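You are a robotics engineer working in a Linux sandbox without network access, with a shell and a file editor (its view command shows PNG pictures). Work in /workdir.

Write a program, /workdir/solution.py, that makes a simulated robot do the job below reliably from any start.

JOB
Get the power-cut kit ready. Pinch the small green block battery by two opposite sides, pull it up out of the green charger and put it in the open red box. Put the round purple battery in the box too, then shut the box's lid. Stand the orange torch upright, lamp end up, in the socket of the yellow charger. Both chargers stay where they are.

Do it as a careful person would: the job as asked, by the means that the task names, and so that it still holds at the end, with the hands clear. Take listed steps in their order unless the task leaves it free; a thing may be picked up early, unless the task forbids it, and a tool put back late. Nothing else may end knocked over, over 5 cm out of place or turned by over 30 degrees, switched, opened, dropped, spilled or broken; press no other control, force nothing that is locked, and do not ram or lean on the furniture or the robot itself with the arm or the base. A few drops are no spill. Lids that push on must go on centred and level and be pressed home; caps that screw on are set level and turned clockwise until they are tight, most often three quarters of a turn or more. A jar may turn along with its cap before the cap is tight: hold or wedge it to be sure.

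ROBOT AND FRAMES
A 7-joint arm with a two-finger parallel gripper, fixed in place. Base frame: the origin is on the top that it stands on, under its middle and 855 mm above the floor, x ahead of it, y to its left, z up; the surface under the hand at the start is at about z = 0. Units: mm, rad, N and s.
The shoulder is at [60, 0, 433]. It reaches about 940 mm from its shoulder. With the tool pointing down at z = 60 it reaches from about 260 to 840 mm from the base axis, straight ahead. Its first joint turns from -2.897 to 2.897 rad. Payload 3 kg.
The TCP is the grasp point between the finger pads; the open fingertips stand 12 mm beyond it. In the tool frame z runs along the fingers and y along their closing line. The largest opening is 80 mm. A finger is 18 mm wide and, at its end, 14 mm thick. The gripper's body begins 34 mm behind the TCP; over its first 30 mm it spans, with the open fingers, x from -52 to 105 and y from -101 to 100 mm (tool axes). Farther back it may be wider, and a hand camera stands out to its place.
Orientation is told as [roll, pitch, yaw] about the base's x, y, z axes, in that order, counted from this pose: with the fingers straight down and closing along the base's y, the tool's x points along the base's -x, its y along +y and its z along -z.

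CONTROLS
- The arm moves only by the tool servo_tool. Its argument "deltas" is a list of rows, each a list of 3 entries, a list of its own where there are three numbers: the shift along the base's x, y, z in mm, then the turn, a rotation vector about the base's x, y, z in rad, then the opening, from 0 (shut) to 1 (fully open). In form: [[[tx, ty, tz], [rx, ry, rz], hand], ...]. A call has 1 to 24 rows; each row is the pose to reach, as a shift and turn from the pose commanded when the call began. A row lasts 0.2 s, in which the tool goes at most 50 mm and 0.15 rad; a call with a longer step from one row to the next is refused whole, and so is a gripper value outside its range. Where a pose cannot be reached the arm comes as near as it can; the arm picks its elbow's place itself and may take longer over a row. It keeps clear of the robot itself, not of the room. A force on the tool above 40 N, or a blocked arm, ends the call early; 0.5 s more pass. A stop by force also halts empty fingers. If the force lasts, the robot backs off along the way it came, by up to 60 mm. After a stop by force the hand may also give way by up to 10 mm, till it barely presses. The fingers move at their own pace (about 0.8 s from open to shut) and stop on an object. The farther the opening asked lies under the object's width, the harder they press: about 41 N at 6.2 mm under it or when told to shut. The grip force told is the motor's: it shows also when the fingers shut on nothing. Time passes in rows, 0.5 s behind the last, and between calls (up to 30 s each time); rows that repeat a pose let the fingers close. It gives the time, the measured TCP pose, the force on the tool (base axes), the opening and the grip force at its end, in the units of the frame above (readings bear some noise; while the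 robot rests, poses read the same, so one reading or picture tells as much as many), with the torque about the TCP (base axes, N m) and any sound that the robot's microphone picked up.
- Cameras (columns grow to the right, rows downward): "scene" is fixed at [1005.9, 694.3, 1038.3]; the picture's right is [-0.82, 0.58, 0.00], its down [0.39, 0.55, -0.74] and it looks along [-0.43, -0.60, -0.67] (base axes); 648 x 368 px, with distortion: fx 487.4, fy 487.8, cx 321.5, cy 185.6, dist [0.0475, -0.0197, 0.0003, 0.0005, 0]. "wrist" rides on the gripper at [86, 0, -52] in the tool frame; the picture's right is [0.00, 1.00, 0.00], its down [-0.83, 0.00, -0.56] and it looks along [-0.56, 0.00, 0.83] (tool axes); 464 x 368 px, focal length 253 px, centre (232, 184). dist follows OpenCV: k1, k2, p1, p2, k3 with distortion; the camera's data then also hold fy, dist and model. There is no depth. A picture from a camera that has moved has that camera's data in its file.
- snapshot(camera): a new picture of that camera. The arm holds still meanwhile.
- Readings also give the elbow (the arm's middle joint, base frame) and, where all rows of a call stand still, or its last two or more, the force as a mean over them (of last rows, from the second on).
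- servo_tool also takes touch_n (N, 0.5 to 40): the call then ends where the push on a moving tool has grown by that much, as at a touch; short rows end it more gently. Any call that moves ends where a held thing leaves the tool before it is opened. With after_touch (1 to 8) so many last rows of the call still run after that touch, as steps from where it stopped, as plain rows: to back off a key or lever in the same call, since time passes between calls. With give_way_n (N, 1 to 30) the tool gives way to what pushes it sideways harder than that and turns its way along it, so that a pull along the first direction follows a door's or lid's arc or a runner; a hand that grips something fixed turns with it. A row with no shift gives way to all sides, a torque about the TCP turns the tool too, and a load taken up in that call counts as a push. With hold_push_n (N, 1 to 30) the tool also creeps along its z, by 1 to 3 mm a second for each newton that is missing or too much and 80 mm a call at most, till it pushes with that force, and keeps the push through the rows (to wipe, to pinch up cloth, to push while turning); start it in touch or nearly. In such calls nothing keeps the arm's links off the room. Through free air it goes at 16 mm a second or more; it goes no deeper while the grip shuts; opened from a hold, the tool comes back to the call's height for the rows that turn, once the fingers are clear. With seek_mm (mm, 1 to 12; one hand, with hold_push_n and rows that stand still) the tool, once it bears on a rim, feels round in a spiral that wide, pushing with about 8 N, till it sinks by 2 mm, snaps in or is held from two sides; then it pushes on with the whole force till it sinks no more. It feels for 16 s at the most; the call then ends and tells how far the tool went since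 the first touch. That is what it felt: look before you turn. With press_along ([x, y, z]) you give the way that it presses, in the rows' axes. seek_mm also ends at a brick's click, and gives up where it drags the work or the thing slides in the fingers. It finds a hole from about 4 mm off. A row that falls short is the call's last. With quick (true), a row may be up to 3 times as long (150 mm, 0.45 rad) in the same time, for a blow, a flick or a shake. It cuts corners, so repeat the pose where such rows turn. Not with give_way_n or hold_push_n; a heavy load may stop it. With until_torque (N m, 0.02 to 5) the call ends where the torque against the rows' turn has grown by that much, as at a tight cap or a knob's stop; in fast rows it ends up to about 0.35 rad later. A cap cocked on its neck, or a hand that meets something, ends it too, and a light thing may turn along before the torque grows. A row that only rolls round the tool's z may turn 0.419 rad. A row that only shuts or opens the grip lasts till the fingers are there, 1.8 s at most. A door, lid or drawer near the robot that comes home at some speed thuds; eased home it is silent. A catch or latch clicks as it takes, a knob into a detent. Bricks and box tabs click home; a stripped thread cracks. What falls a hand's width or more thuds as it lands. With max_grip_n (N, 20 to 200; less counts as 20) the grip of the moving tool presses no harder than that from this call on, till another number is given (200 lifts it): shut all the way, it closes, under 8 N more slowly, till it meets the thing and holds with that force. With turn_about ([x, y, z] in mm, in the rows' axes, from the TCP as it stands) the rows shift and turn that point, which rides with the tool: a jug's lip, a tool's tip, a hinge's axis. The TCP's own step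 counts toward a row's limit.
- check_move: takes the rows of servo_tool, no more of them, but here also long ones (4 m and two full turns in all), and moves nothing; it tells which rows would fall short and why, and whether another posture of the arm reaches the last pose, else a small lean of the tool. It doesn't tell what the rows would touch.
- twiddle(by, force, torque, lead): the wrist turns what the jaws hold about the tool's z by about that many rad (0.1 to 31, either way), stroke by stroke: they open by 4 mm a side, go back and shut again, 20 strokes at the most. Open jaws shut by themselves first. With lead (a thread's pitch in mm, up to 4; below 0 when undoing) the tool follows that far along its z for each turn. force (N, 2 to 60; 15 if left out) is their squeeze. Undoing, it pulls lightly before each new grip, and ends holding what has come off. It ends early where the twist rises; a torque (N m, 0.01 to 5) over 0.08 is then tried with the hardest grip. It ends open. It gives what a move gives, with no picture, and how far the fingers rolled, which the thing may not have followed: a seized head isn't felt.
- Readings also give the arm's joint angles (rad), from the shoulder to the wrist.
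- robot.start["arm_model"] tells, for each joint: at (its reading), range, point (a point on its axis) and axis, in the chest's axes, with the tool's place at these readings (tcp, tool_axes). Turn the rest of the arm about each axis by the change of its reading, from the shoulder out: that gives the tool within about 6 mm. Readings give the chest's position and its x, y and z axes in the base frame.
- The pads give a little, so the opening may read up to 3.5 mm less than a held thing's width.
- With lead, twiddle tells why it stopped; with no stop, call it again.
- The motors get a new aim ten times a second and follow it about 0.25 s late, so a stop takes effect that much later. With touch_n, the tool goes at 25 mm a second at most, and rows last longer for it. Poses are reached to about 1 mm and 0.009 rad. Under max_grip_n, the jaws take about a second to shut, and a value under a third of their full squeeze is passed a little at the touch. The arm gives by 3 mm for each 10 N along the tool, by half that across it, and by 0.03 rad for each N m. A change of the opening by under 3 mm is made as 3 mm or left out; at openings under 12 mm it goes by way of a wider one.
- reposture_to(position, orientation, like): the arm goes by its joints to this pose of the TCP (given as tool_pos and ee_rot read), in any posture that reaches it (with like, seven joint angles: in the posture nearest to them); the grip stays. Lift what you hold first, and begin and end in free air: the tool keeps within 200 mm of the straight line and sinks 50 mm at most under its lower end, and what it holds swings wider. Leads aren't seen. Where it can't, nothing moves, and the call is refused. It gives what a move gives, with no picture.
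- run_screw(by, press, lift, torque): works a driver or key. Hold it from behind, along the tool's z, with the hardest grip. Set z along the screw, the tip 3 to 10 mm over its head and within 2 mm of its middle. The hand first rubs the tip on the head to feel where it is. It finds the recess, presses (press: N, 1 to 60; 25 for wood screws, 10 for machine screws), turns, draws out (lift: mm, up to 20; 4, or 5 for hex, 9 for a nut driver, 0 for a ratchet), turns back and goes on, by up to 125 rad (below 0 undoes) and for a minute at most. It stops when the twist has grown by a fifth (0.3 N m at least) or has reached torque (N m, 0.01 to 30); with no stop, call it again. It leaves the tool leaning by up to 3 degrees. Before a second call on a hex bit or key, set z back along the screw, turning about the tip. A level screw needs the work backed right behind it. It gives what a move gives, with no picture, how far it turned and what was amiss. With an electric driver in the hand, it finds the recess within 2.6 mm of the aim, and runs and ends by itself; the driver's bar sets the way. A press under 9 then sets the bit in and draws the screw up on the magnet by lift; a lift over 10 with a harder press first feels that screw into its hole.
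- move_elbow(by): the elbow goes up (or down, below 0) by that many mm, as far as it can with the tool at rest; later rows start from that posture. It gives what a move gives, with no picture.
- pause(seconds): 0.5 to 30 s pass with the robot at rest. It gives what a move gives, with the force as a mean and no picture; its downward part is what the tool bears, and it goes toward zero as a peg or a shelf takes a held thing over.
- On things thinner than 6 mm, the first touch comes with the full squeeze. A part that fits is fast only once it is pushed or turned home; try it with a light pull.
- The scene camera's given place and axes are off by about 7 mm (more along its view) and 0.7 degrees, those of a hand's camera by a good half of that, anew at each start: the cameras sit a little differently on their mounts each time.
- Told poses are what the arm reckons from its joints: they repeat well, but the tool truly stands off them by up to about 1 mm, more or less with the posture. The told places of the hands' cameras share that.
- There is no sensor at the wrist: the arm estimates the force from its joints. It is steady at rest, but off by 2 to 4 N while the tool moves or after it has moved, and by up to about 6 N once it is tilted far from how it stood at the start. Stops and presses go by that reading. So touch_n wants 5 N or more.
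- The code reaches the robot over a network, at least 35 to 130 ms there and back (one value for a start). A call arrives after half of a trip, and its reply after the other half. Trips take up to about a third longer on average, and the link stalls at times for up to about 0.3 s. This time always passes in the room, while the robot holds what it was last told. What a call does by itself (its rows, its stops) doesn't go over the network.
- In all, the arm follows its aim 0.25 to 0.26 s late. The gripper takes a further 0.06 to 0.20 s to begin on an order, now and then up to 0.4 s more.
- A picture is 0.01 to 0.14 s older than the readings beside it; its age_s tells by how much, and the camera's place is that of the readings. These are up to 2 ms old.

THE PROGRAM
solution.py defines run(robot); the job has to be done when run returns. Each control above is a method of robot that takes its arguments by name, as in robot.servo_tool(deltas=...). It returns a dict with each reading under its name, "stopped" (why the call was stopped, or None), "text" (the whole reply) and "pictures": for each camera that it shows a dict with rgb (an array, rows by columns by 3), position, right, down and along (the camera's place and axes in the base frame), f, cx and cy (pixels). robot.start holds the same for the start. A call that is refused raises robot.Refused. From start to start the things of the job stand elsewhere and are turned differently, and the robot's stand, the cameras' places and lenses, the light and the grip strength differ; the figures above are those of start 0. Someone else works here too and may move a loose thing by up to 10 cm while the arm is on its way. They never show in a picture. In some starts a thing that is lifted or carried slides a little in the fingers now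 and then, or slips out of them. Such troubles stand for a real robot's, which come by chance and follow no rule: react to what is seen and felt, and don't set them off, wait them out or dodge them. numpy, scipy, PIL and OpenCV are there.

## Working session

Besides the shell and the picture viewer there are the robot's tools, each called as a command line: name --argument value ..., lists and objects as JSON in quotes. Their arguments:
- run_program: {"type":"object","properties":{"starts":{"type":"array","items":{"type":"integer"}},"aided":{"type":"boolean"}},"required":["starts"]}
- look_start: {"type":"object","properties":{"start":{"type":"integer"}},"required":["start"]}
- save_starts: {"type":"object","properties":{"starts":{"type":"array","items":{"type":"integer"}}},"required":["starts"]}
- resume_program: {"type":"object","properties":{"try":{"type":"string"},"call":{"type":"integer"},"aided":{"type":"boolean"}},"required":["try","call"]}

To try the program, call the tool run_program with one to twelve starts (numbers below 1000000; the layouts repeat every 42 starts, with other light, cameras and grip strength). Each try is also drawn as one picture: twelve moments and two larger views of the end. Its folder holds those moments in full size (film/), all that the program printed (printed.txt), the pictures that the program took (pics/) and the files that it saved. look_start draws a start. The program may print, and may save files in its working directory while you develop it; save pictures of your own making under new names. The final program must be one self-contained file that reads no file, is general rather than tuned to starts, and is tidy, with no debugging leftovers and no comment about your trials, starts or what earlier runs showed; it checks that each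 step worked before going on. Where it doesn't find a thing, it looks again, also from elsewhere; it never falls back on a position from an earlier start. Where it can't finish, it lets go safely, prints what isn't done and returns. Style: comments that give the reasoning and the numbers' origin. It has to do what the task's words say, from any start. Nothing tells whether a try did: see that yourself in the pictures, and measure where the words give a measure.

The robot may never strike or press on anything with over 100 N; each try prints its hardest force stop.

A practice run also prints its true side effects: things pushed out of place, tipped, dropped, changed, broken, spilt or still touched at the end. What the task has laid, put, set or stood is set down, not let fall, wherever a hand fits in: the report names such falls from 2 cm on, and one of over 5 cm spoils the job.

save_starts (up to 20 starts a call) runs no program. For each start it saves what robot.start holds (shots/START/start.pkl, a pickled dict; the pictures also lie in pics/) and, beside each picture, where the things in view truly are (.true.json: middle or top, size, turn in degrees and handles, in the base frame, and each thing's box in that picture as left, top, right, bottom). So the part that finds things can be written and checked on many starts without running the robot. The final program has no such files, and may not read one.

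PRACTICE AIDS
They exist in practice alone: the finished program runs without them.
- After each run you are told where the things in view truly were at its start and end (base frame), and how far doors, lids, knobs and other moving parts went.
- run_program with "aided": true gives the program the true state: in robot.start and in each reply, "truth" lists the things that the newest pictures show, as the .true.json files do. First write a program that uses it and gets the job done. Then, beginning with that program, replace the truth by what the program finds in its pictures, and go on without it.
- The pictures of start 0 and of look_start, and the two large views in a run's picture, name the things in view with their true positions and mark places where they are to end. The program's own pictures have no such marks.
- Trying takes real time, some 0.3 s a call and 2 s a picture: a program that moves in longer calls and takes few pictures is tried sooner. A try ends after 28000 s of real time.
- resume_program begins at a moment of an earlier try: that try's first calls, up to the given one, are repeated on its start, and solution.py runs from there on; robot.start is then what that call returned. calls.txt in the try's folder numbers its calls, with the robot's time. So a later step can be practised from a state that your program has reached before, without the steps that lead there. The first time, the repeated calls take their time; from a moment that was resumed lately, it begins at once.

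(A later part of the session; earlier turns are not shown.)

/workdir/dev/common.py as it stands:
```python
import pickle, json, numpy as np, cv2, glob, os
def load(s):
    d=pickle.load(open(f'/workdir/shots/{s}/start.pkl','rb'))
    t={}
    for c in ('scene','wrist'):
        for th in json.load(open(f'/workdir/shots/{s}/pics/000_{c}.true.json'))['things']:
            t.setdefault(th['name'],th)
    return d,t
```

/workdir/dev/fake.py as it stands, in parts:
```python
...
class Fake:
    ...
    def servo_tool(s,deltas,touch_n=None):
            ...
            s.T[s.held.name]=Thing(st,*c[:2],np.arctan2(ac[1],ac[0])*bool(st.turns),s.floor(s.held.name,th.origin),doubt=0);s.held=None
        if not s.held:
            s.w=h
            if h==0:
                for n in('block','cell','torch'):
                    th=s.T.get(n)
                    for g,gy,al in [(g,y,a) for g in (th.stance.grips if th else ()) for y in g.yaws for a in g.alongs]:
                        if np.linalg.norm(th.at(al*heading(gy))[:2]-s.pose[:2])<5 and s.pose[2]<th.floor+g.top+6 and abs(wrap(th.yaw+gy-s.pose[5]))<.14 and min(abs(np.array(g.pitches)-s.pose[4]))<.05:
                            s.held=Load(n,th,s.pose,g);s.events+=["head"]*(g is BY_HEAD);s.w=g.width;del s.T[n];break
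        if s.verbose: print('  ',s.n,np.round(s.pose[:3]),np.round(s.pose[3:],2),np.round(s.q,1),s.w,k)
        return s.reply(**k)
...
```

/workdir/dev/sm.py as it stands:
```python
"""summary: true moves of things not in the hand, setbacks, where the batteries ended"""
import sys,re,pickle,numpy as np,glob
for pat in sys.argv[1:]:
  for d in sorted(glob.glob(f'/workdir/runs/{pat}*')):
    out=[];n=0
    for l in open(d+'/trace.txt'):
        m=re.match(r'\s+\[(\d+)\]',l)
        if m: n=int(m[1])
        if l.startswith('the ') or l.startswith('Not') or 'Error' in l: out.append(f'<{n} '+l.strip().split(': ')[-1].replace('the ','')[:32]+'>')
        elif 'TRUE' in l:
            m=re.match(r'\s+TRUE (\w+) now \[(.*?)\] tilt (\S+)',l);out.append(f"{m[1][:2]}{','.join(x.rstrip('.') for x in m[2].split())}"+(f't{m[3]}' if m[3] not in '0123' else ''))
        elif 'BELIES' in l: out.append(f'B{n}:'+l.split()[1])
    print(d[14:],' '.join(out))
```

```bash
cd /workdir; sed -i 's/s.held=Load(n,th,s.pose,g);s.events+=\["head"\]\*(g is BY_HEAD);/s.held=Load(n,th,s.pose,g.width);/' dev/fake.py; sed -n 95,106p dev/fake.py; grep -c "" /dev/null; for d in runs/00[4-9]* runs/01[0-5]*; do [ -f $d/trace.txt ] && grep -H -B2 -A4 "torch has slipped" $d/trace.txt | cut -c1-190 | sed 's/runs\///; s/\/trace.txt//' | grep -v "scene:\|wrist:"; done | head -120
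```

```text
            s.T[s.held.name]=Thing(st,*c[:2],np.arctan2(ac[1],ac[0])*bool(st.turns),s.floor(s.held.name,th.origin),doubt=0);s.held=None
        if not s.held:
            s.w=h
            if h==0:
                for n in('block','cell','torch'):
                    th=s.T.get(n)
                    for g,gy,al in [(g,y,a) for g in (th.stance.grips if th else ()) for y in g.yaws for a in g.alongs]:
                        if np.linalg.norm(th.at(al*heading(gy))[:2]-s.pose[:2])<5 and s.pose[2]<th.floor+g.top+6 and abs(wrap(th.yaw+gy-s.pose[5]))<.14 and min(abs(np.array(g.pitches)-s.pose[4]))<.05:
                            s.held=Load(n,th,s.pose,g.width);s.w=g.width;del s.T[n];break
        if s.verbose: print('  ',s.n,np.round(s.pose[:3]),np.round(s.pose[3:],2),np.round(s.q,1),s.w,k)
        return s.reply(**k)
def take(w,camera,reply=None):
0
010_start2-   [82] t142 [805  39 183] [ 0.  -0.4  1. ] q[-0.1  0.9  0.2  1.5  0.4  0.6 -1.3] w51.0 F[-3.  1. -3.]  
010_start2-   [83] t145 [812 -95 215] [-0.   -0.4   0.41] q[-0.1  0.8  0.   1.6  0.4  0.5 -0.9] w0.0 F[-2.  1. -0.] l; the commanded pose is now the measured one 
010_start2:the torch in its charger: the torch has slipped out of the fingers
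010_start2-   [84] t148 [ 787 -204  159] [0.   0.25 1.05] q[-0.1  1.1 -0.2  1.1 -0.1  1.1 -1.2] w0.0 F[1. 1. 2.]  
010_start2-      TRUE torch now [806. -55.  86.] tilt 0 (was [737.  31.  86.])
010_start2-        cal [1.  2.5 5.3] [-0.11  0.24 -0.37] [('y', True)] green(-0.8,-1.4,-0) d2 empty; yellow(0.1,-0.7,1) d2
012_start10-   [136] t214 [ 664 -188  212] [-0.   -0.4  -0.79] q[ 0.2  0.6 -0.5  2.1  0.1  0.2  0.5] w51.3 F[-1. -2. -2.]  
012_start10-   [137] t215 [ 713 -208  212] [-0.   -0.4  -0.95] q[ 0.3  0.7 -0.6  1.9  0.2  0.3  0.6] w0.0 F[-1. -1.  0.] l; the commanded pose is now the measured one 
012_start10:the torch in its charger: the torch has slipped out of the fingers
012_start10-      TRUE torch now [ 672. -190.   86.] tilt 1 (was [ 664. -187.  111.])
012_start10-        BELIES yellow [ 742. -220.    0.]
--
012_start10-   [182] t270 [ 742 -221  238] [-0.01 -0.4  -0.78] q[ 0.1  0.7 -0.4  1.8  0.1  0.4  0.5] w51.5 F[-1. -1. -2.]  
012_start10-   [183] t273 [708 -14 196] [-0.01 -0.41 -0.24] q[ 0.2  0.6 -0.2  2.1  0.   0.1  0.3] w16.3 F[-1. -1.  1.] l; the commanded pose is now the measured one 
012_start10:the torch in its charger: the torch has slipped out of the fingers
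012_start10-      TRUE torch now [715. -54.  86.] tilt 0 (was [ 740. -220.  147.])
012_start10-   [186] t276 [ 771 -138  245] [ 0.    0.25 -0.52] q[-0.1  0.9 -0.1  1.1  0.2  1.4  0.2] w0.0 F[-2.  0.  0.]  
013_start17-   [165] t259 [ 766 -175  239] [ 0.01 -0.14 -1.83] q[ 0.1  0.8 -0.4  1.4  0.2  0.9  1.5] w50.8 F[ 2.  2. -2.]  
013_start17-   [166] t261 [ 790 -219  233] [ 0.01 -0.14 -1.84] q[-0.   0.9 -0.4  1.2  0.2  1.   1.5] w31.5 F[2. 2. 0.] l; the commanded pose is now the measured one 
013_start17:the torch in its charger: the torch has slipped out of the fingers
013_start17-      TRUE torch now [1025. -202.  -63.] tilt 173 (was [825.   8.  86.])
013_start17-      TRUE torch now [1042. -185.  -50.] tilt 159 (was [1025. -202.  -63.])
014_start26-   [77] t121 [800 122 202] [ 0.01 -0.56  0.51] q[ 0.6  0.9 -0.5  1.6  1.3  0.5 -1.3] w0.0 F[ 2. -0.  0.] l; the commanded pose is now the measured one 
014_start26:the round battery in the box: the torch has slipped out of the fingers
014_start26-      TRUE torch now [821.  94.  87.] tilt 3 (was [899. -22. 116.])
014_start26-      TRUE torch now [816. 101.  87.] tilt 3 (was [821.  94.  87.])
014_start35-   [132]S t198 [  8 617 182] [ 0.   -0.15  3.14] q[ 1.9  0.6 -0.3  1.9  0.5  0.7 -1.9] w51.6 F[-0. -3. -2.]  
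014_start35-   [133] t200 [ 57 656 200] [ 0.   -0.15  2.71] q[ 1.9  0.6 -0.4  1.8  0.5  0.7 -1.5] w32.2 F[-1. -2.  1.] l; the commanded pose is now the measured one 
014_start35:the torch in its charger: the torch has slipped out of the fingers
014_start35-      TRUE torch now [ 40. 642.  86.] tilt 1 (was [  7. 616. 116.])
014_start35-   [136] t202 [ 57 656 225] [ 0.   -0.15  2.71] q[ 1.9  0.6 -0.4  1.8  0.5  0.7 -1.5] w0.0 F[-2. -2. -0.]  
015_start18-   [105] t177 [ 799 -110  223] [-0.   -0.15  1.67] q[ 0.2  1.  -0.7  1.2  0.8  1.2 -2.2] w1.7 F[1. 2. 0.] l; the commanded pose is now the measured one 
015_start18:the torch in its charger: the torch has slipped out of the fingers
015_start18-      TRUE torch now [803. -70.  86.] tilt 1 (was [808.  23. 116.])
015_start18-      TRUE torch now [801. -73.  86.] tilt 1 (was [803. -70.  86.])
--
015_start18-   [131] t205 [ 799 -126  209] [ 0.   -0.15  1.37] q[ 0.2  1.  -0.6  1.2  0.7  1.1 -1.9] w0.0 F[-1.  1. -0.] l; the commanded pose is now the measured one 
015_start18:the torch in its charger: the torch has slipped out of the fingers
015_start18-      TRUE torch now [802. -84.  86.] tilt 0 (was [802. -72. 116.])
015_start18-   [134] t207 [ 791 -205  160] [0.   0.25 1.57] q[ 0.2  1.2 -0.7  1.2  0.5  0.9 -2. ] w0.0 F[-0.  1.  0.]  
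015_start21-   [116] t174 [764 -76 219] [-0.   -0.15  0.92] q[-0.   0.7 -0.1  1.6  0.3  0.8 -1.2] w0.0 F[-1.  0. -1.] l; the commanded pose is now the measured one 
015_start21:the torch in its charger: the torch has slipped out of the fingers
015_start21-      TRUE torch now [ 878. -163.   24.] tilt 86 (was [737.  69. 116.])
015_start21-      TRUE torch now [ 898. -154.   20.] tilt 94 (was [ 878. -163.   24.])
```

```bash
cd /workdir; python3 dev/sm.py 016 | cut -c1-1500; for s in 21; do awk '/TRUE torch.*tilt (8|9)[0-9]/{f=1} f' runs/016_start$s/trace.txt | grep -v "scene:" | cut -c1-170 | head -70; done
```

```text
016_start10 bl421,-47,96 ce325,-7,67 to740,-219,132t5 to608,-34,106t16 to610,-85,22t87 <153 torch does not go into socket> <168 torch has slipped out of fingers> to659,-95,22t87 <188 torch has slid in fingers> to664,-94,22t87 to661,-95,52t87 <204 torch has slid in fingers> <220 torch has slid in fingers> <236 torch has slid in fingers> <252 torch has slid in fingers> to664,-93,22t87 to661,-94,52t87 <268 torch has slid in fingers> to655,-93,22t87 <278 torch has slipped out of fingers> to661,-92,22t87 <287 torch lies elsewhere than planne> <304 torch has slid in fingers> <320 torch has slid in fingers> <336 torch has slid in fingers> <352 torch has slid in fingers> to609,-33,60t87 to608,-28,22t87 <373 torch lay on its side and has to> to606,82,126 <399 torch lay on its side and has to> to741,-219,140t6 to608,-38,109t9 to606,-111,22t87 <457 torch does not go into socket> to653,0,133 to651,-7,86 <485 torch lay on its side and has to> to742,-222,140t6 to651,-36,109t11 to653,-106,22t87 <544 torch does not go into socket> to609,-28,69t87 to609,-25,22t87 <566 torch lay on its side and has to> to601,91,102t8 to603,85,86 <591 torch lay on its side and has to> to740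,-218,140 to608,-38,109t10 to591,-112,22t87 <649 torch does not go into socket> to614,-31,57t87 to609,-22,22t87 <671 torch lay on its side and has to> to615,-26,37t76 to650,36,122t6 to644,45,86 <699 torch lay on its side and has to> <699 torch in its charger, hand clear>
016_start18 bl340,37,96 ce428,77,68 to792,-221,136
016_start21 bl467,-40,96 ce848,8,16t178 <46 cell lies elsewhere than planned> <46 arm finds no free way> to701,80,109 to699,77,86 <78 arm finds no free way> <79 cell has slipped out of fingers> ce719,-40,16t150 <92 cell has slipped out of fingers> ce715,-57,16t157 <98 cell lies elsewhere than planned> <108 cell has slipped out of fingers> ce685,-28,16t154 ce469,29,74t151 to788,-215,140t11 to698,-36,110 to694,-29,86 <206 torch does not go into socket> to788,-214,141t11 to701,-33,109t15 to676,-97,22t87 <264 torch does not go into socket> <281 torch has slipped out of fingers> to758,-62,22t87 to701,37,133t4 <303 torch has slipped out of fingers> to702,42,86 to701,45,86 to791,-219,139t4 to701,-35,107t13 to704,-106,22t87 <372 torch does not go into socket> to700,-31,42t87 to692,-31,22t87 <394 torch lay on its side and has to> to701,39,134 to698,43,86 <422 torch lay on its side and has to> <438 torch has slipped out of fingers> to422,550,-792t65 to404,594,-771t58 to384,673,-833t87 <469 torch is nowhere to be seen> <500 torch is nowhere to be seen> <531 torch is nowhere to be seen> <531 torch in its charger, hand clear>
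016_start35 bl120,411,96 ce25,411,68 ce28,412,20t9 to221,791,140t6 to38,694,110t13 to70,751,22t87 <153 torch does not go into socket> <167 torch has slipped out of fingers> B171:orange <172 arm finds no free way> to-2,695,49t87 <203 torch lay on its side and has to> to-3,694,44t87 to-7,695,22t87 <225 torch lay on its side and has to> to4,689,22t87 <247 torch lay on its side and has to> to-3,695,50t87 <269 torch lay on its side and has to> to-11,696,22t87 <291 torch lay on its side and has to> <298 torch lies elsewhere than planne> to-2,695,54t87 to-8,696,22t87 <319 torch lay on its side and has to> to4,688,22t87 <341 torch lay on its side and has to> to-2,695,51t86 <363 torch lay on its side and has to> <385 torch lay on its side and has to> to-9,697,22t87 <407 torch lay on its side and has to> to-2,694,54t86 to-10,698,22t87 <429 torch lay on its side and has to> to-13,694,22t87 <443 torch has slipped out of fingers> to-3,695,50t86 <467 torch lay on its side and has to> <489 torch lay on its side and has to> to0,689,22t87 <511 torch lay on its side and has to> to-3,695,41t89 <533 torch lay on its side and has to> <555 torch lay on its side and has to> to-8,696,22t87 <577 torch lay on its side and has to> to-2,694,60t87 to1,690,22t87 <599 torch lay on its side and has to> to-3,694,54t87 <621 torch lay on its side and has to> <621 torch in its charger, hand clear>
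      TRUE torch now [676. -97.  22.] tilt 87 (was [701. -33. 109.])
   [264] wrist: yellow(1.5,-1.3,0) d3; torch(0.2,-3.9,-102) d3 lying
the torch in its charger: the torch does not go into the socket
   [265] t382 [ 791 -156  155] [-0.    0.59  1.57] q[ 0.1  1.  -0.2  1.3 -0.5  0.9 -1.3] w80.0 F[ 0. -1.  0.]  
   [267] wrist: yellow(0.8,0.2,0) d2
   [268] t387 [ 697 -190  188] [-0.    0.4  -0.29] q[-0.1  0.9 -0.3  1.2  0.2  1.4 -0.1] w80.0 F[-1. -1. -0.]  
   [269] t391 [ 763 -136  197] [ 0.    0.27 -1.66] q[ 0.   0.9 -0.4  1.4  0.6  1.   1.1] w80.0 F[-2.  0. -1.]  
   [270] t393 [ 657 -186   80] [ 0.    0.25 -1.78] q[-0.   0.9 -0.3  1.8  0.8  0.7  0.9] w80.0 F[-1.  0. -2.]  
   [272] wrist: yellow(1.5,-0.2,-1) d10; torch(0.7,0.3,-102) d9 lying
   [273] t394 [ 659 -185   80] [ 0.    0.24 -1.79] q[-0.   0.9 -0.3  1.8  0.8  0.7  0.9] w80.0 F[-1.  1. -1.]  
   [274] t398 [ 660 -172   26] [-0.    0.25 -1.79] q[-0.   1.  -0.3  1.7  0.9  0.7  0.9] w80.0 F[-1.  1. -1.]  
   [275] t400 [ 660 -172   26] [-0.    0.25 -1.79] q[-0.   1.  -0.3  1.7  0.9  0.7  0.9] w51.3 F[-2.  1.  0.]  
   [276] t402 [ 660 -172   56] [-0.    0.25 -1.79] q[-0.   0.9 -0.3  1.7  0.8  0.7  0.9] w51.3 F[-0.  0. -3.]  
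        load sunk 5.1 axis [-0.212 -0.977  0.006] centre [677.4 -96.6  50.8] true (677.0, -97.0, 51.0, 0, 86)
   [278] wrist: yellow(3.9,-1.3,-2) d17
   [279] t405 [ 641 -140  127] [-0.   -0.2  -1.72] q[ 0.5  0.8 -0.6  2.   0.5  0.5  1.3] w51.3 F[-1. -0. -2.]  
   [280]S t406 [ 641 -140  127] [-0.   -0.2  -1.72] q[ 0.5  0.9 -0.7  2.   0.6  0.6  1.2] w51.3 F[-1. -0. -2.]  
   [281] t409 [745 -66 194] [ 0.   -0.72 -1.66] q[ 0.8  1.2 -1.   1.5  0.3  0.9  1.6] w0.0 F[ 1. -1. -2.] l; the commanded pose is now the measured one {'heard': 'thud'}
the torch in its charger: the torch has slipped out of the fingers
      TRUE torch now [758. -62.  22.] tilt 87 (was [677. -97.  51.])
   [283] wrist: yellow(0.6,-2.8,-1) d3
   [284] t413 [ 791 -191  161] [ 0.    0.25 -1.57] q[-0.   1.1 -0.5  1.1  0.7  1.2  1. ] w0.0 F[-1.  0. -2.]  
   [286] wrist: yellow(0.2,0.2,-0) d3; torch(0.1,2.7,-88) d11 lying
   [287] t416 [ 791 -192  160] [ 0.    0.25 -1.57] q[-0.   1.1 -0.5  1.1  0.7  1.2  1. ] w80.0 F[-1.  0. -2.]  
   [288] t418 [ 765 -145   81] [-0.    0.25 -1.53] q[ 0.   1.2 -0.4  1.2  0.8  1.   0.9] w80.0 F[-1. -0. -1.]  
   [290] wrist: yellow(0.2,0.0,0) d2; torch(0.3,-1.8,-88) d7 lying
   [291] t419 [ 767 -150   81] [-0.    0.25 -1.52] q[ 0.   1.2 -0.4  1.2  0.8  1.   0.9] w80.0 F[-1.  1. -1.]  
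   [292] t423 [ 766 -136   26] [ 0.    0.25 -1.53] q[ 0.   1.3 -0.4  1.1  0.8  1.   0.9] w80.0 F[-1.  1. -1.]  
   [293] t425 [ 765 -136   26] [ 0.    0.25 -1.53] q[ 0.   1.3 -0.4  1.1  0.8  1.   0.9] w51.4 F[ 0.  0. -1.]  
   [294] t427 [ 765 -136   56] [-0.    0.25 -1.53] q[ 0.   1.2 -0.4  1.2  0.8  1.   0.9] w51.4 F[-1.  0. -3.]  
        load sunk 4.2 axis [ 0.042 -0.999  0.024] centre [762.5 -60.6  50.2] true (762.0, -62.0, 52.0, 0, 87)
   [296] wrist: 
   [297] t430 [ 685 -102  127] [ 0.   -0.2  -1.54] q[ 0.6  0.9 -0.7  1.8  0.6  0.6  1.1] w51.3 F[-0. -0. -3.]  
   [298] t433 [801 -11 210] [ 0.   -0.84 -1.56] q[ 0.8  1.3 -1.1  1.2  0.2  1.1  1.7] w51.3 F[-0. -3. -2.]  
   [299] t436 [701  44 208] [ 0.03 -1.3  -1.59] q[ 1.2  1.5 -1.2  1.5  0.1  1.2  1.9] w51.3 F[ 0. -3. -4.]  
      TRUE torch now [701.  37. 133.] tilt 4 (was [762. -62.  52.])
        load sunk -2.0 axis [-0.007  0.106  0.994] centre [701.7  36.1 137.9] true (701.0, 37.0, 133.0, 0, 4)
   [301] wrist: 
   [302] t437 [701  39 207] [ 0.   -1.2  -1.57] q[ 1.2  1.4 -1.2  1.6  0.1  1.1  1.8] w51.3 F[ 0. -2. -4.]  
   [303] t439 [701  39 188] [ 0.   -1.2  -1.57] q[ 1.2  1.5 -1.2  1.6  0.1  1.1  1.9] w24.6 F[ 0. -2. -0.] l; the commanded pose is now the measured one 
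the torch in its charger: the torch has slipped out of the fingers
      TRUE torch now [702.  42.  86.] tilt 1 (was [701.  37. 133.])
      TRUE torch now [701.  45.  86.] tilt 1 (was [702.  42.  86.])
   [305] wrist: 
   [306] t442 [622 105 189] [ 0.   -1.2  -1.57] q[ 1.4  1.4 -1.1  1.8  0.1  1.2  1.9] w0.0 F[ 0. -3. -1.]  
   [307] t444 [800  31 292] [ 0.   -0.6  -1.56] q[ 0.8  1.1 -1.   1.2  0.3  1.2  1.6] w0.0 F[-0. -2. -1.]  
   [308] t446 [702 166 314] [-0.   -0.1  -1.57] q[ 1.1  0.7 -1.   1.7  0.6  1.1  1.5] w0.0 F[-0. -0. -1.]  
   [310] wrist: box(-0.1,-2.9,0) d4 down; yellow(1.9,-5.5,-0) d4; torch(0.9,-1.4,0) d3
   [311] t450 [ 794 -192  161] [-0.    0.25 -2.09] q[ 0.1  1.1 -0.7  1.2  1.   1.1  1.3] w0.0 F[ 0.  0. -2.]  
   [313] wrist: yellow(0.4,0.2,-0) d2
   [314] t453 [ 794 -191  160] [-0.    0.25 -2.1 ] q[ 0.1  1.1 -0.7  1.2  1.   1.1  1.3] w80.0 F[ 0.  0. -2.]  
   [315] t455 [ 736 -183  144] [-0.    0.28 -2.09] q[ 0.2  1.  -0.7  1.5  1.1  1.   1.2] w80.0 F[-0.  1. -2.]  
   [316]S t456 [ 736 -183  144] [-0.    0.27 -2.09] q[ 0.3  1.1 -0.9  1.5  1.3  1.1  1.1] w80.0 F[-1.  1. -1.]  
   [317] t458 [ 810 -114  139] [-0.    0.75 -1.99] q[ 0.1  1.2 -0.6  1.2  1.5  1.3  1. ] w80.0 F[-1.  2. -2.]  
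   [318] t460 [688 -10 121] [ 0.03  1.44 -1.8 ] q[-0.1  1.1 -0.3  1.6  1.7  1.7  0.5] w80.0 F[-1.  1. -3.]  
   [320] wrist: torch(0.3,-0.7,0) d2
   [321] t461 [688 -10 120] [-0.01  1.45 -1.84] q[-0.1  1.1 -0.3  1.6  1.7  1.7  0.5] w80.0 F[-2.  1. -3.]  
   [322] t465 [700  42 114] [-0.01  1.45 -1.84] q[-0.   1.1 -0.3  1.6  1.7  1.6  0.5] w80.0 F[-0.  1. -4.]  
   [323] t466 [700  42 114] [-0.01  1.45 -1.84] q[-0.   1.1 -0.3  1.6  1.7  1.6  0.5] w33.4 F[-1.  1. -3.]  
   [324] t468 [700  41 144] [-0.01  1.45 -1.84] q[ 0.   1.  -0.3  1.7  1.7  1.7  0.5] w33.4 F[-1.  0. -6.]  
        load sunk 6.5 axis [-0.013 -0.049  0.999] centre [701.6  43.7 109.5] true (701.0, 43.0, 116.0, 0, 0)
   [326] wrist: 
   [327] t473 [626  -3 216] [ 0.01  1.44 -0.98] q[-0.1  1.1 -0.4  1.2  1.1  2.2  0.5] w33.4 F[-2.  1. -6.]  
   [328] t477 [553 -48 289] [ 0.04  1.43 -0.1 ] q[ 0.2  1.1 -0.4  1.1  0.2  2.5 -0.2] w33.3 F[-3.  0. -6.]  
   [329] t481 [478 -91 360] [-0.05  1.42  0.66] q[ 0.4  0.5 -0.3  1.9 -0.6  2.  -0.5] w33.3 F[-1. -2. -4.]  
   [330] t486 [726 -43 206] [0.02 1.4  1.86] q[ 0.5  0.9 -0.3  1.7 -1.3  1.2 -0.6] w33.3 F[-0. -3. -3.]  
   [331] t489 [ 791 -219  169] [-0.02  1.4   1.82] q[ 0.2  1.1 -0.4  1.4 -1.4  1.  -0.7] w33.3 F[ 0. -3. -3.]  
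      TRUE torch now [ 791. -219.  139.] tilt 4 (was [701.  43. 116.])
        load sunk 0.0 axis [-0.042  0.137  0.99 ] centre [ 792.6 -224.4  141.7] true (791.0, -219.0, 139.0, 0, 4)
   [333] wrist: 
```

```bash
cd /workdir; cat dev/fake.py | sed -n 1,94p; sed -n 107,200p dev/fake.py; cat dev/ed.py dev/fall.sh; awk '/torch lay on its side/{c++} c>=1&&c<2' runs/016_start35/trace.txt | grep -v "scene:" | cut -c1-150 | head -24
```

```text
"""Geometry-only stand-in for the robot: tests the planner and job logic on all layouts."""
import sys,time,io,contextlib
import prog as P
from prog import *
from common import load
r=np.radians
class FView:
    def __init__(s,cam,pose,mount,doubt): s.cam,s.pose,s.mount,s.doubt=cam,pose,mount,doubt
class Fake:
    class Refused(Exception): pass
    def __init__(s,start,seed=None,verbose=False):
        d,t=load(start);s.verbose=verbose
        g=t['charged spare battery'];y=t['torch charger cradle'];T=t['orange torch'];D=t['torch battery'];B=t['lunch box']
        yaw=r(g['yaw'])+PI
        s.T={'green':Thing(STANCES['green'][0],*g['centre'][:2],yaw,doubt=0),'yellow':Thing(STANCES['yellow'][0],*y['top'][:2],yaw,doubt=0),
          'torch':Thing(TORCH_UP,*T['centre'][:2],0,doubt=0),'cell':Thing(STANCES['cell'][0],*D['centre'][:2],r(D['yaw'])+PI/2,doubt=0),
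          'box':Thing(STANCES['box'][0],*B['centre'][:2],r(B['yaw']),doubt=0),'block':Thing(BLOCK_UP,*g['centre'][:2],yaw,13,doubt=0)}
        s.room=Thing(ROOM,*g['centre'][:2],yaw,doubt=0)
        s.q=np.array(d['joint angles'],float);s.pose=np.r_[d['tool_pos'],d['ee_rot']];s.w=80.;s.held=None;s.t=0;s.n=0;s.pics=0
        s.hits=set();s.rng=np.random.default_rng(seed);s.events=[]
        s.start=s.reply()
    def free(s,name,th):
        p=local(th.place,s.room.x,s.room.y,s.room.yaw)[:2]
        m=90 if name=='box' else 35
        if (p<TABLE_LOW+m).any() or (p>TABLE_HIGH-m).any(): return False
        pts=np.vstack(th.parts()+th.covers()+[th.at([[0,0,20]])])
        sol=[x for n,o in s.T.items() if n!=name for x in o.solids()]+s.room.solids()+STAND[1:]
        if min((gaps(x,pts,0)+x.margin).min() for x in sol)<6: return False
        for n,o in s.T.items():
            if n!=name:
                if min((gaps(x,np.vstack(o.parts()+o.covers()),0)+x.margin).min() for x in th.solids())<6: return False
        inbox=lambda b,p:(np.abs(local(p,b.x,b.y,b.yaw)[:2])<[105,69]).all()
        if name=='box': return not any(inbox(th,o.place) for n,o in s.T.items() if n!='box')
        return not inbox(s.T['box'],th.place)
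    def shove(s,name,dist=100,stance=None,around=None,turn_by=0.5):
        o=s.T.get(name)
        for _ in range(300):
            p=(o.place if around is None else around)+heading(s.rng.uniform(0,7))*s.rng.uniform(.3,1)*dist
            st=stance or o.stance
            th=Thing(st,*p[:2],((o.yaw if o else 0)+s.rng.uniform(-turn_by,turn_by))*bool(st.turns),doubt=0)
            if s.free(name,th): s.T[name]=th;s.events.append(f'{name}->{st.name} {np.round(p[:2])} {np.degrees(th.yaw):.0f}');return True
    def reply(s,**k):
        return dict(tool_pos=s.pose[:3].copy(),ee_rot=wrap(s.pose[3:]),gripper_width=s.w,wrist_force=[0,0,0],clock=s.t,**{'joint angles':s.q.copy(),'stopped':None,**k})
    def snapshot(s,camera): s.pics+=1;s.n+=1;return s.reply()
    def check(s):
        o,a=link_frames(s.q);L=ARM_BALLS[:,0].astype(int);c=o[L]+(a[L]@ARM_BALLS[:,1:4,None])[...,0]
        for x in [x for t in s.T.values() for x in t.solids()]+s.room.solids()+STAND:
            g=gaps(x,c,ARM_BALLS[:,4])+x.margin
            if g.min()<-3 and s.n>1: s.hits.add((x.name,int(L[g.argmin()]),s.n))
        if (s.q<JOINTS_LOW-.1).any() or (s.q>JOINTS_HIGH+.1).any(): s.hits.add(('limit',s.n))
    def floor(s,name,p):
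        b=s.T['box'];y=s.T['yellow']
        if name=='torch' and np.linalg.norm(p[:2]-y.place[:2])<4: return 13.
        return 4.5 if (np.abs(local(p,b.x,b.y,b.yaw)[:2])<[105,69]).all() else 0.
    def on_row(s): return None
    def reposture_to(s,position,orientation,like):
        s.n+=1;s.pose=np.r_[position,s.pose[3:]+wrap(np.array(orientation)-s.pose[3:])];q1=reach(np.array(like),s.pose,4)[0];s.t+=.7+np.abs(q1-s.q).max()/.55;s.sw=getattr(s,'sw',0)+1
        for q in np.linspace(s.q,q1,7):
            s.q=q;s.check();s.dev=max(getattr(s,'dev',0),np.linalg.norm(link_frames(q)[0][7]-s.pose[:3]))
        if s.verbose: print('   swivel',np.round(s.q,1))
        return s.reply()
    def servo_tool(s,deltas,touch_n=None):
        assert 1<=len(deltas)<=24;s.n+=1;s.t+=.7
        p0=s.pose.copy();R0=tool_axes(p0);k={}
        for sh,rv,h in deltas:
            R=Rotation.from_rotvec(rv).as_matrix()@R0
            e=Rotation.from_matrix(R*[-1,1,-1]).as_euler('xyz');new=np.r_[p0[:3]+sh,s.pose[3:]+wrap(e-s.pose[3:])]
            assert np.linalg.norm(new[:3]-s.pose[:3])<=50 and Rotation.from_matrix(R@tool_axes(s.pose).T).magnitude()<=.15 and 0<=h<=1
            stop=False
            if s.held:
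                th=s.held.thing(new);pen=s.floor(s.held.name,th.origin)-s.held.foot(new)[2]
                if pen>0 and touch_n: new[2]+=pen;stop=True
                elif pen>1: s.hits.add(('load in floor',s.n))
            b=s.T['box'];lp=local(new[:3],b.x,b.y,b.yaw)
            if s.w<5 and abs(lp[0])<105 and b.stance.name!='down' and 20<lp[1]<60 and 150<lp[2]<190 and local(s.pose[:3],b.x,b.y,b.yaw)[1]>lp[1]:
                s.T['box']=Thing(STANCES['box'][1],b.x,b.y,b.yaw,doubt=0)
            if touch_n and b.stance.name=='down' and abs(lp[0])<60 and abs(lp[1])<69 and lp[2]<87: new[2]=87;stop=True;k['heard']='click';s.shut=True
            if not s.held and abs(s.w-50)<1 and 25<lp[2]<40 and abs(lp[0])<130 and abs(lp[1])<90 and (np.abs(local(s.pose[:3],b.x,b.y,b.yaw)[:2])<[92.5,56.5]).all():
                d=turn(2,b.yaw)@np.r_[np.sign(lp[:2])*np.maximum(np.abs(lp[:2])-[92,56],0),0]
                for n in('box','block','cell'):
                    o=s.T.get(n)
                    if o and (n=='box' or o.floor==4.5): s.T[n]=Thing(o.stance,*(o.place+d)[:2],o.yaw,o.floor,0)
                s.drag=getattr(s,'drag',0)+d
            q,ok=trace(s.q,np.array([[s.pose,new]]),30);s.q=q[0,-1];s.pose=new;s.t+=.2
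            if not ok.all(): s.hits.add(('unreached',s.n))
            s.check()
            if stop: k['stopped']='the force on the tool changed by as much as was asked';break
            ev=s.on_row()
            if ev: k['stopped']=ev;break
        h=deltas[-1][2]*80
        if s.held and h>s.w:
            th=s.held.thing(s.pose);ac=th.axes@s.held.stance.axes[0];st=s.held.stance
            if s.held.name=='torch' and th.axes[2,2]>.97: st=TORCH_UP
            c=th.origin-placed(st.shift,0,0,np.arctan2(ac[1],ac[0]))
    if reply is None: w.robot.snapshot(camera)
    return FView(camera,w.robot.pose.copy(),w.mounts[camera],w.doubts[camera])
def search(w,view,name,known):
    th=w.robot.T.get(name)
    if th is None or (name=='block' and th.floor==13): return None
    if name in('block','cell') and th.floor==4.5 and w.robot.T['box'].stance.name=='down': return None
    if view.cam=='wrist':
        c=(np.vstack(th.parts()).mean(0)+45*UP*(name=='torch' and th.stance is TORCH_UP)-view.pose[:3])@tool_axes(view.pose)-CAMERA;c=turn(1,CAMERA_TILT)@c
        if c[2]<10 or abs(c[0])>.75*c[2] or abs(c[1])>.9*c[2]: return None
    return Thing(th.stance,th.x,th.y,th.yaw,th.floor,view.doubt+1)
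def calw(w,view,seen):
    for n in CHARGERS:
        if n in seen: w.sightings.append((view,n,0,0))
    w.doubts['wrist']=max(1.5,10-2*len(w.sightings))
def cals(w,view,seen): w.doubts['scene']=8. if w.doubts['wrist']<7 else 28.
def ml(load,view,pose):
    h=FAKE[0].held
    if h:
        load.axes,load.origin=h.axes,h.origin
        if load.stance is TORCH_UP: load.up=load.axes[:,2]
    load.sunk=np.linalg.norm(load.origin-load.taken[1])
FAKE=[None];FView.hide=lambda v,p:None
FView.belies=lambda v,t:not any(o.shape.colour==t.shape.colour and np.linalg.norm(o.place-t.place)<t.doubt+20 for o in FAKE[0].T.values()) and v.cam=='scene'
World.take,World.search,World.calibrate_wrist,World.calibrate_scene,Load.measure=take,search,calw,cals,ml
def worst(pl,post):
    c=ball_centres(pl.balls,post);out=[]
    for x in pl.solids:
        g=gaps(x,c,pl.balls[:,4])
        if x.name in pl.touching: g[...,len(ARM_BALLS):]=99
        if x.name==pl.target: g[...,pl.balls[:,0]==7]=99
        i=np.unravel_index(g.argmin(),g.shape);out.append((g.min(),x.name,np.round(pl.balls[i[-1]]).astype(int).tolist(),i[0]))
    return min(out)
_mr=Job.make_room
def make_room(job,nw):
    for pl in nw.planners if DIAG else ():
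        a=pl.arm;post,ok=pl.traced;ways=pl.ways.repeat(9,0)
        room=np.min([g.min(1) for g in pl.room(post,True,pl.solids).values()]+[np.full(len(post),99)],0);lee=np.minimum(post-JOINTS_LOW,JOINTS_HIGH-post).min(1)
        sys.stderr.write(f'from {np.round(a.pose,1)} q {np.round(a.joints,1)} target {pl.target} load {a.load and a.load.name}\n')
        for k in np.argsort(-np.minimum(room,100*lee.min(1))+100*~ok)[:DIAG]:
            w=worst(pl,post[k]);sys.stderr.write(f'   {np.round(ways[k,-1],1)} sw{k%9} ok{ok[k]} lee{lee[k].min():.2f}@{lee[k].argmin()+1} gap {w[0]:.0f} {w[1:3]}\n')
    job.dn=getattr(job,'dn',0)+1
    if DIAG and job.dn>=int(__import__('os').environ.get('DN',1)): raise SystemExit
    _mr(job,nw)
DIAG=int(__import__('os').environ.get('DIAG',0))
Job.make_room=make_room
_sa=Job.set_aside
def sa(job,nw=None): job.robot.events.append('aside:'+job.arm.load.name);_sa(job,nw)
Job.set_aside=sa
_db=Job.draw_box
def db(job,side): job.robot.events.append(f'draw{np.round(side[:2])}');_db(job,side)
Job.draw_box=db
np.set_printoptions(suppress=True,linewidth=200)
def trial(f,label):
    t0=time.time();out=io.StringIO();FAKE[0]=f
    if f.verbose: P.run(f)
    else:
        with contextlib.redirect_stdout(out): P.run(f)
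    L=out.getvalue().strip().split('\n');u=list(dict.fromkeys(L))
    good=all(n in f.T for n in('block','cell','torch')) and f.T['block'].floor==4.5==f.T['cell'].floor and f.T['torch'].floor==13 and getattr(f,'shut',0)
    print(label,'OK ' if good else 'BAD',f'{f.t:.0f}s {f.n}c {f.pics}p sw{getattr(f,"sw",0)} dev{getattr(f,"dev",0):.0f} cpu{time.time()-t0:.0f}',sorted(f.hits,key=str)[:5] or '',f.events or '',' | '.join(x.split(': ',1)[-1].replace('the arm finds no free way','NOWAY').replace('the ','')[-50:] for x in u if x!='Done.'),flush=True)
    return good
if __name__=='__main__':
    ss=[int(a) for a in sys.argv[1:] if a!='v'] or range(42)
    for s in ss:
        try: trial(Fake(s,verbose='v' in sys.argv),s)
        except SystemExit: print('^',s,flush=True)
def sub(path, old, new, count=1):
    path='/workdir/'+path
    s=open(path).read(); assert old in s,(path,old[:70]); open(path,'w').write(s.replace(old,new,count))
export OMP_NUM_THREADS=1 OPENBLAS_NUM_THREADS=1
(python ${1:-fake.py} $(seq 0 20) > f1.txt 2>&1 &  python ${1:-fake.py} $(seq 21 41) > f2.txt 2>&1; wait); cat f1.txt f2.txt | cut -c1-${W:-170}
the torch in its charger: the torch lay on its side and has to be taken anew
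   [204] t303 [177 754 154] [ 0.    0.59 -2.09] q[ 1.7  0.9 -0.3  1.6 -0.2  0.1 -2.4] w51.6 F[-1. -2.  1.]  
   [206] wrist: yellow(1.4,0.0,-0) d2
   [207] t304 [177 754 154] [ 0.    0.59 -2.09] q[ 1.7  0.9 -0.3  1.6 -0.2  0.1 -2.4] w47.6 F[-1. -2.  1.]  
   [208] t307 [-10 673  66] [ 0.    0.   -2.11] q[ 1.7  1.   0.   1.6 -0.   0.6 -2.5] w47.6 F[-1. -2.  2.]  
   [210] wrist: torch(0.1,-3.6,60) d2 lying
   [211] t308 [-10 674  66] [ 0.    0.   -2.11] q[ 1.7  1.   0.   1.6 -0.   0.6 -2.5] w47.6 F[-1. -2.  2.]  
   [212] t312 [ -9 674  20] [ 0.   0.  -2.1] q[ 1.7  1.1  0.   1.5 -0.   0.6 -2.5] w47.6 F[-2. -2.  2.]  
   [213] t313 [ -9 674  20] [ 0.    0.   -2.09] q[ 1.7  1.1  0.   1.5 -0.   0.6 -2.5] w33.2 F[-2. -2.  1.]  
   [214] t315 [-10 674  49] [ 0.   -0.   -2.09] q[ 1.7  1.   0.   1.6  0.   0.6 -2.5] w33.2 F[-2. -1. -1.]  
        load sunk 0.8 axis [0.502 0.859 0.094] centre [  0.8 690.3  51.1] true (1.0, 693.0, 52.0, 0, 87)
   [216] wrist: 
   [217] t317 [-14 675  42] [ 0.   -0.   -2.09] q[ 1.7  1.   0.   1.5 -0.   0.6 -2.5] w33.2 F[-1. -2. -0.]  
      TRUE torch now [ -3. 694.  44.] tilt 87 (was [  1. 693.  52.])
        load sunk 5.7 axis [0.498 0.851 0.166] centre [ -3.2 692.   39.9] true (-3.0, 694.0, 44.0, 0, 87)
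   [219] wrist: 
   [220] t318 [-13 675  41] [ 0.   0.  -2.1] q[ 1.7  1.   0.   1.5 -0.   0.6 -2.5] w33.2 F[-1. -2. -1.]  
   [221] t320 [-14 675  23] [ 0.   0.  -2.1] q[ 1.7  1.1  0.   1.5 -0.   0.6 -2.5] w33.2 F[-2. -1. -0.]  
   [222] t322 [-14 676  23] [ 0.   0.  -2.1] q[ 1.7  1.1  0.   1.5 -0.   0.6 -2.5] w52.2 F[-2. -2.  2.]  
   [223] t324 [-14 676  88] [ 0.   0.  -2.1] q[ 1.7  0.9  0.   1.6 -0.   0.6 -2.5] w52.2 F[-1. -1. -0.]  
      TRUE torch now [ -7. 695.  22.] tilt 87 (was [ -3. 694.  44.])
   [225] wrist: torch(1.0,-2.8,61) d2 lying
```

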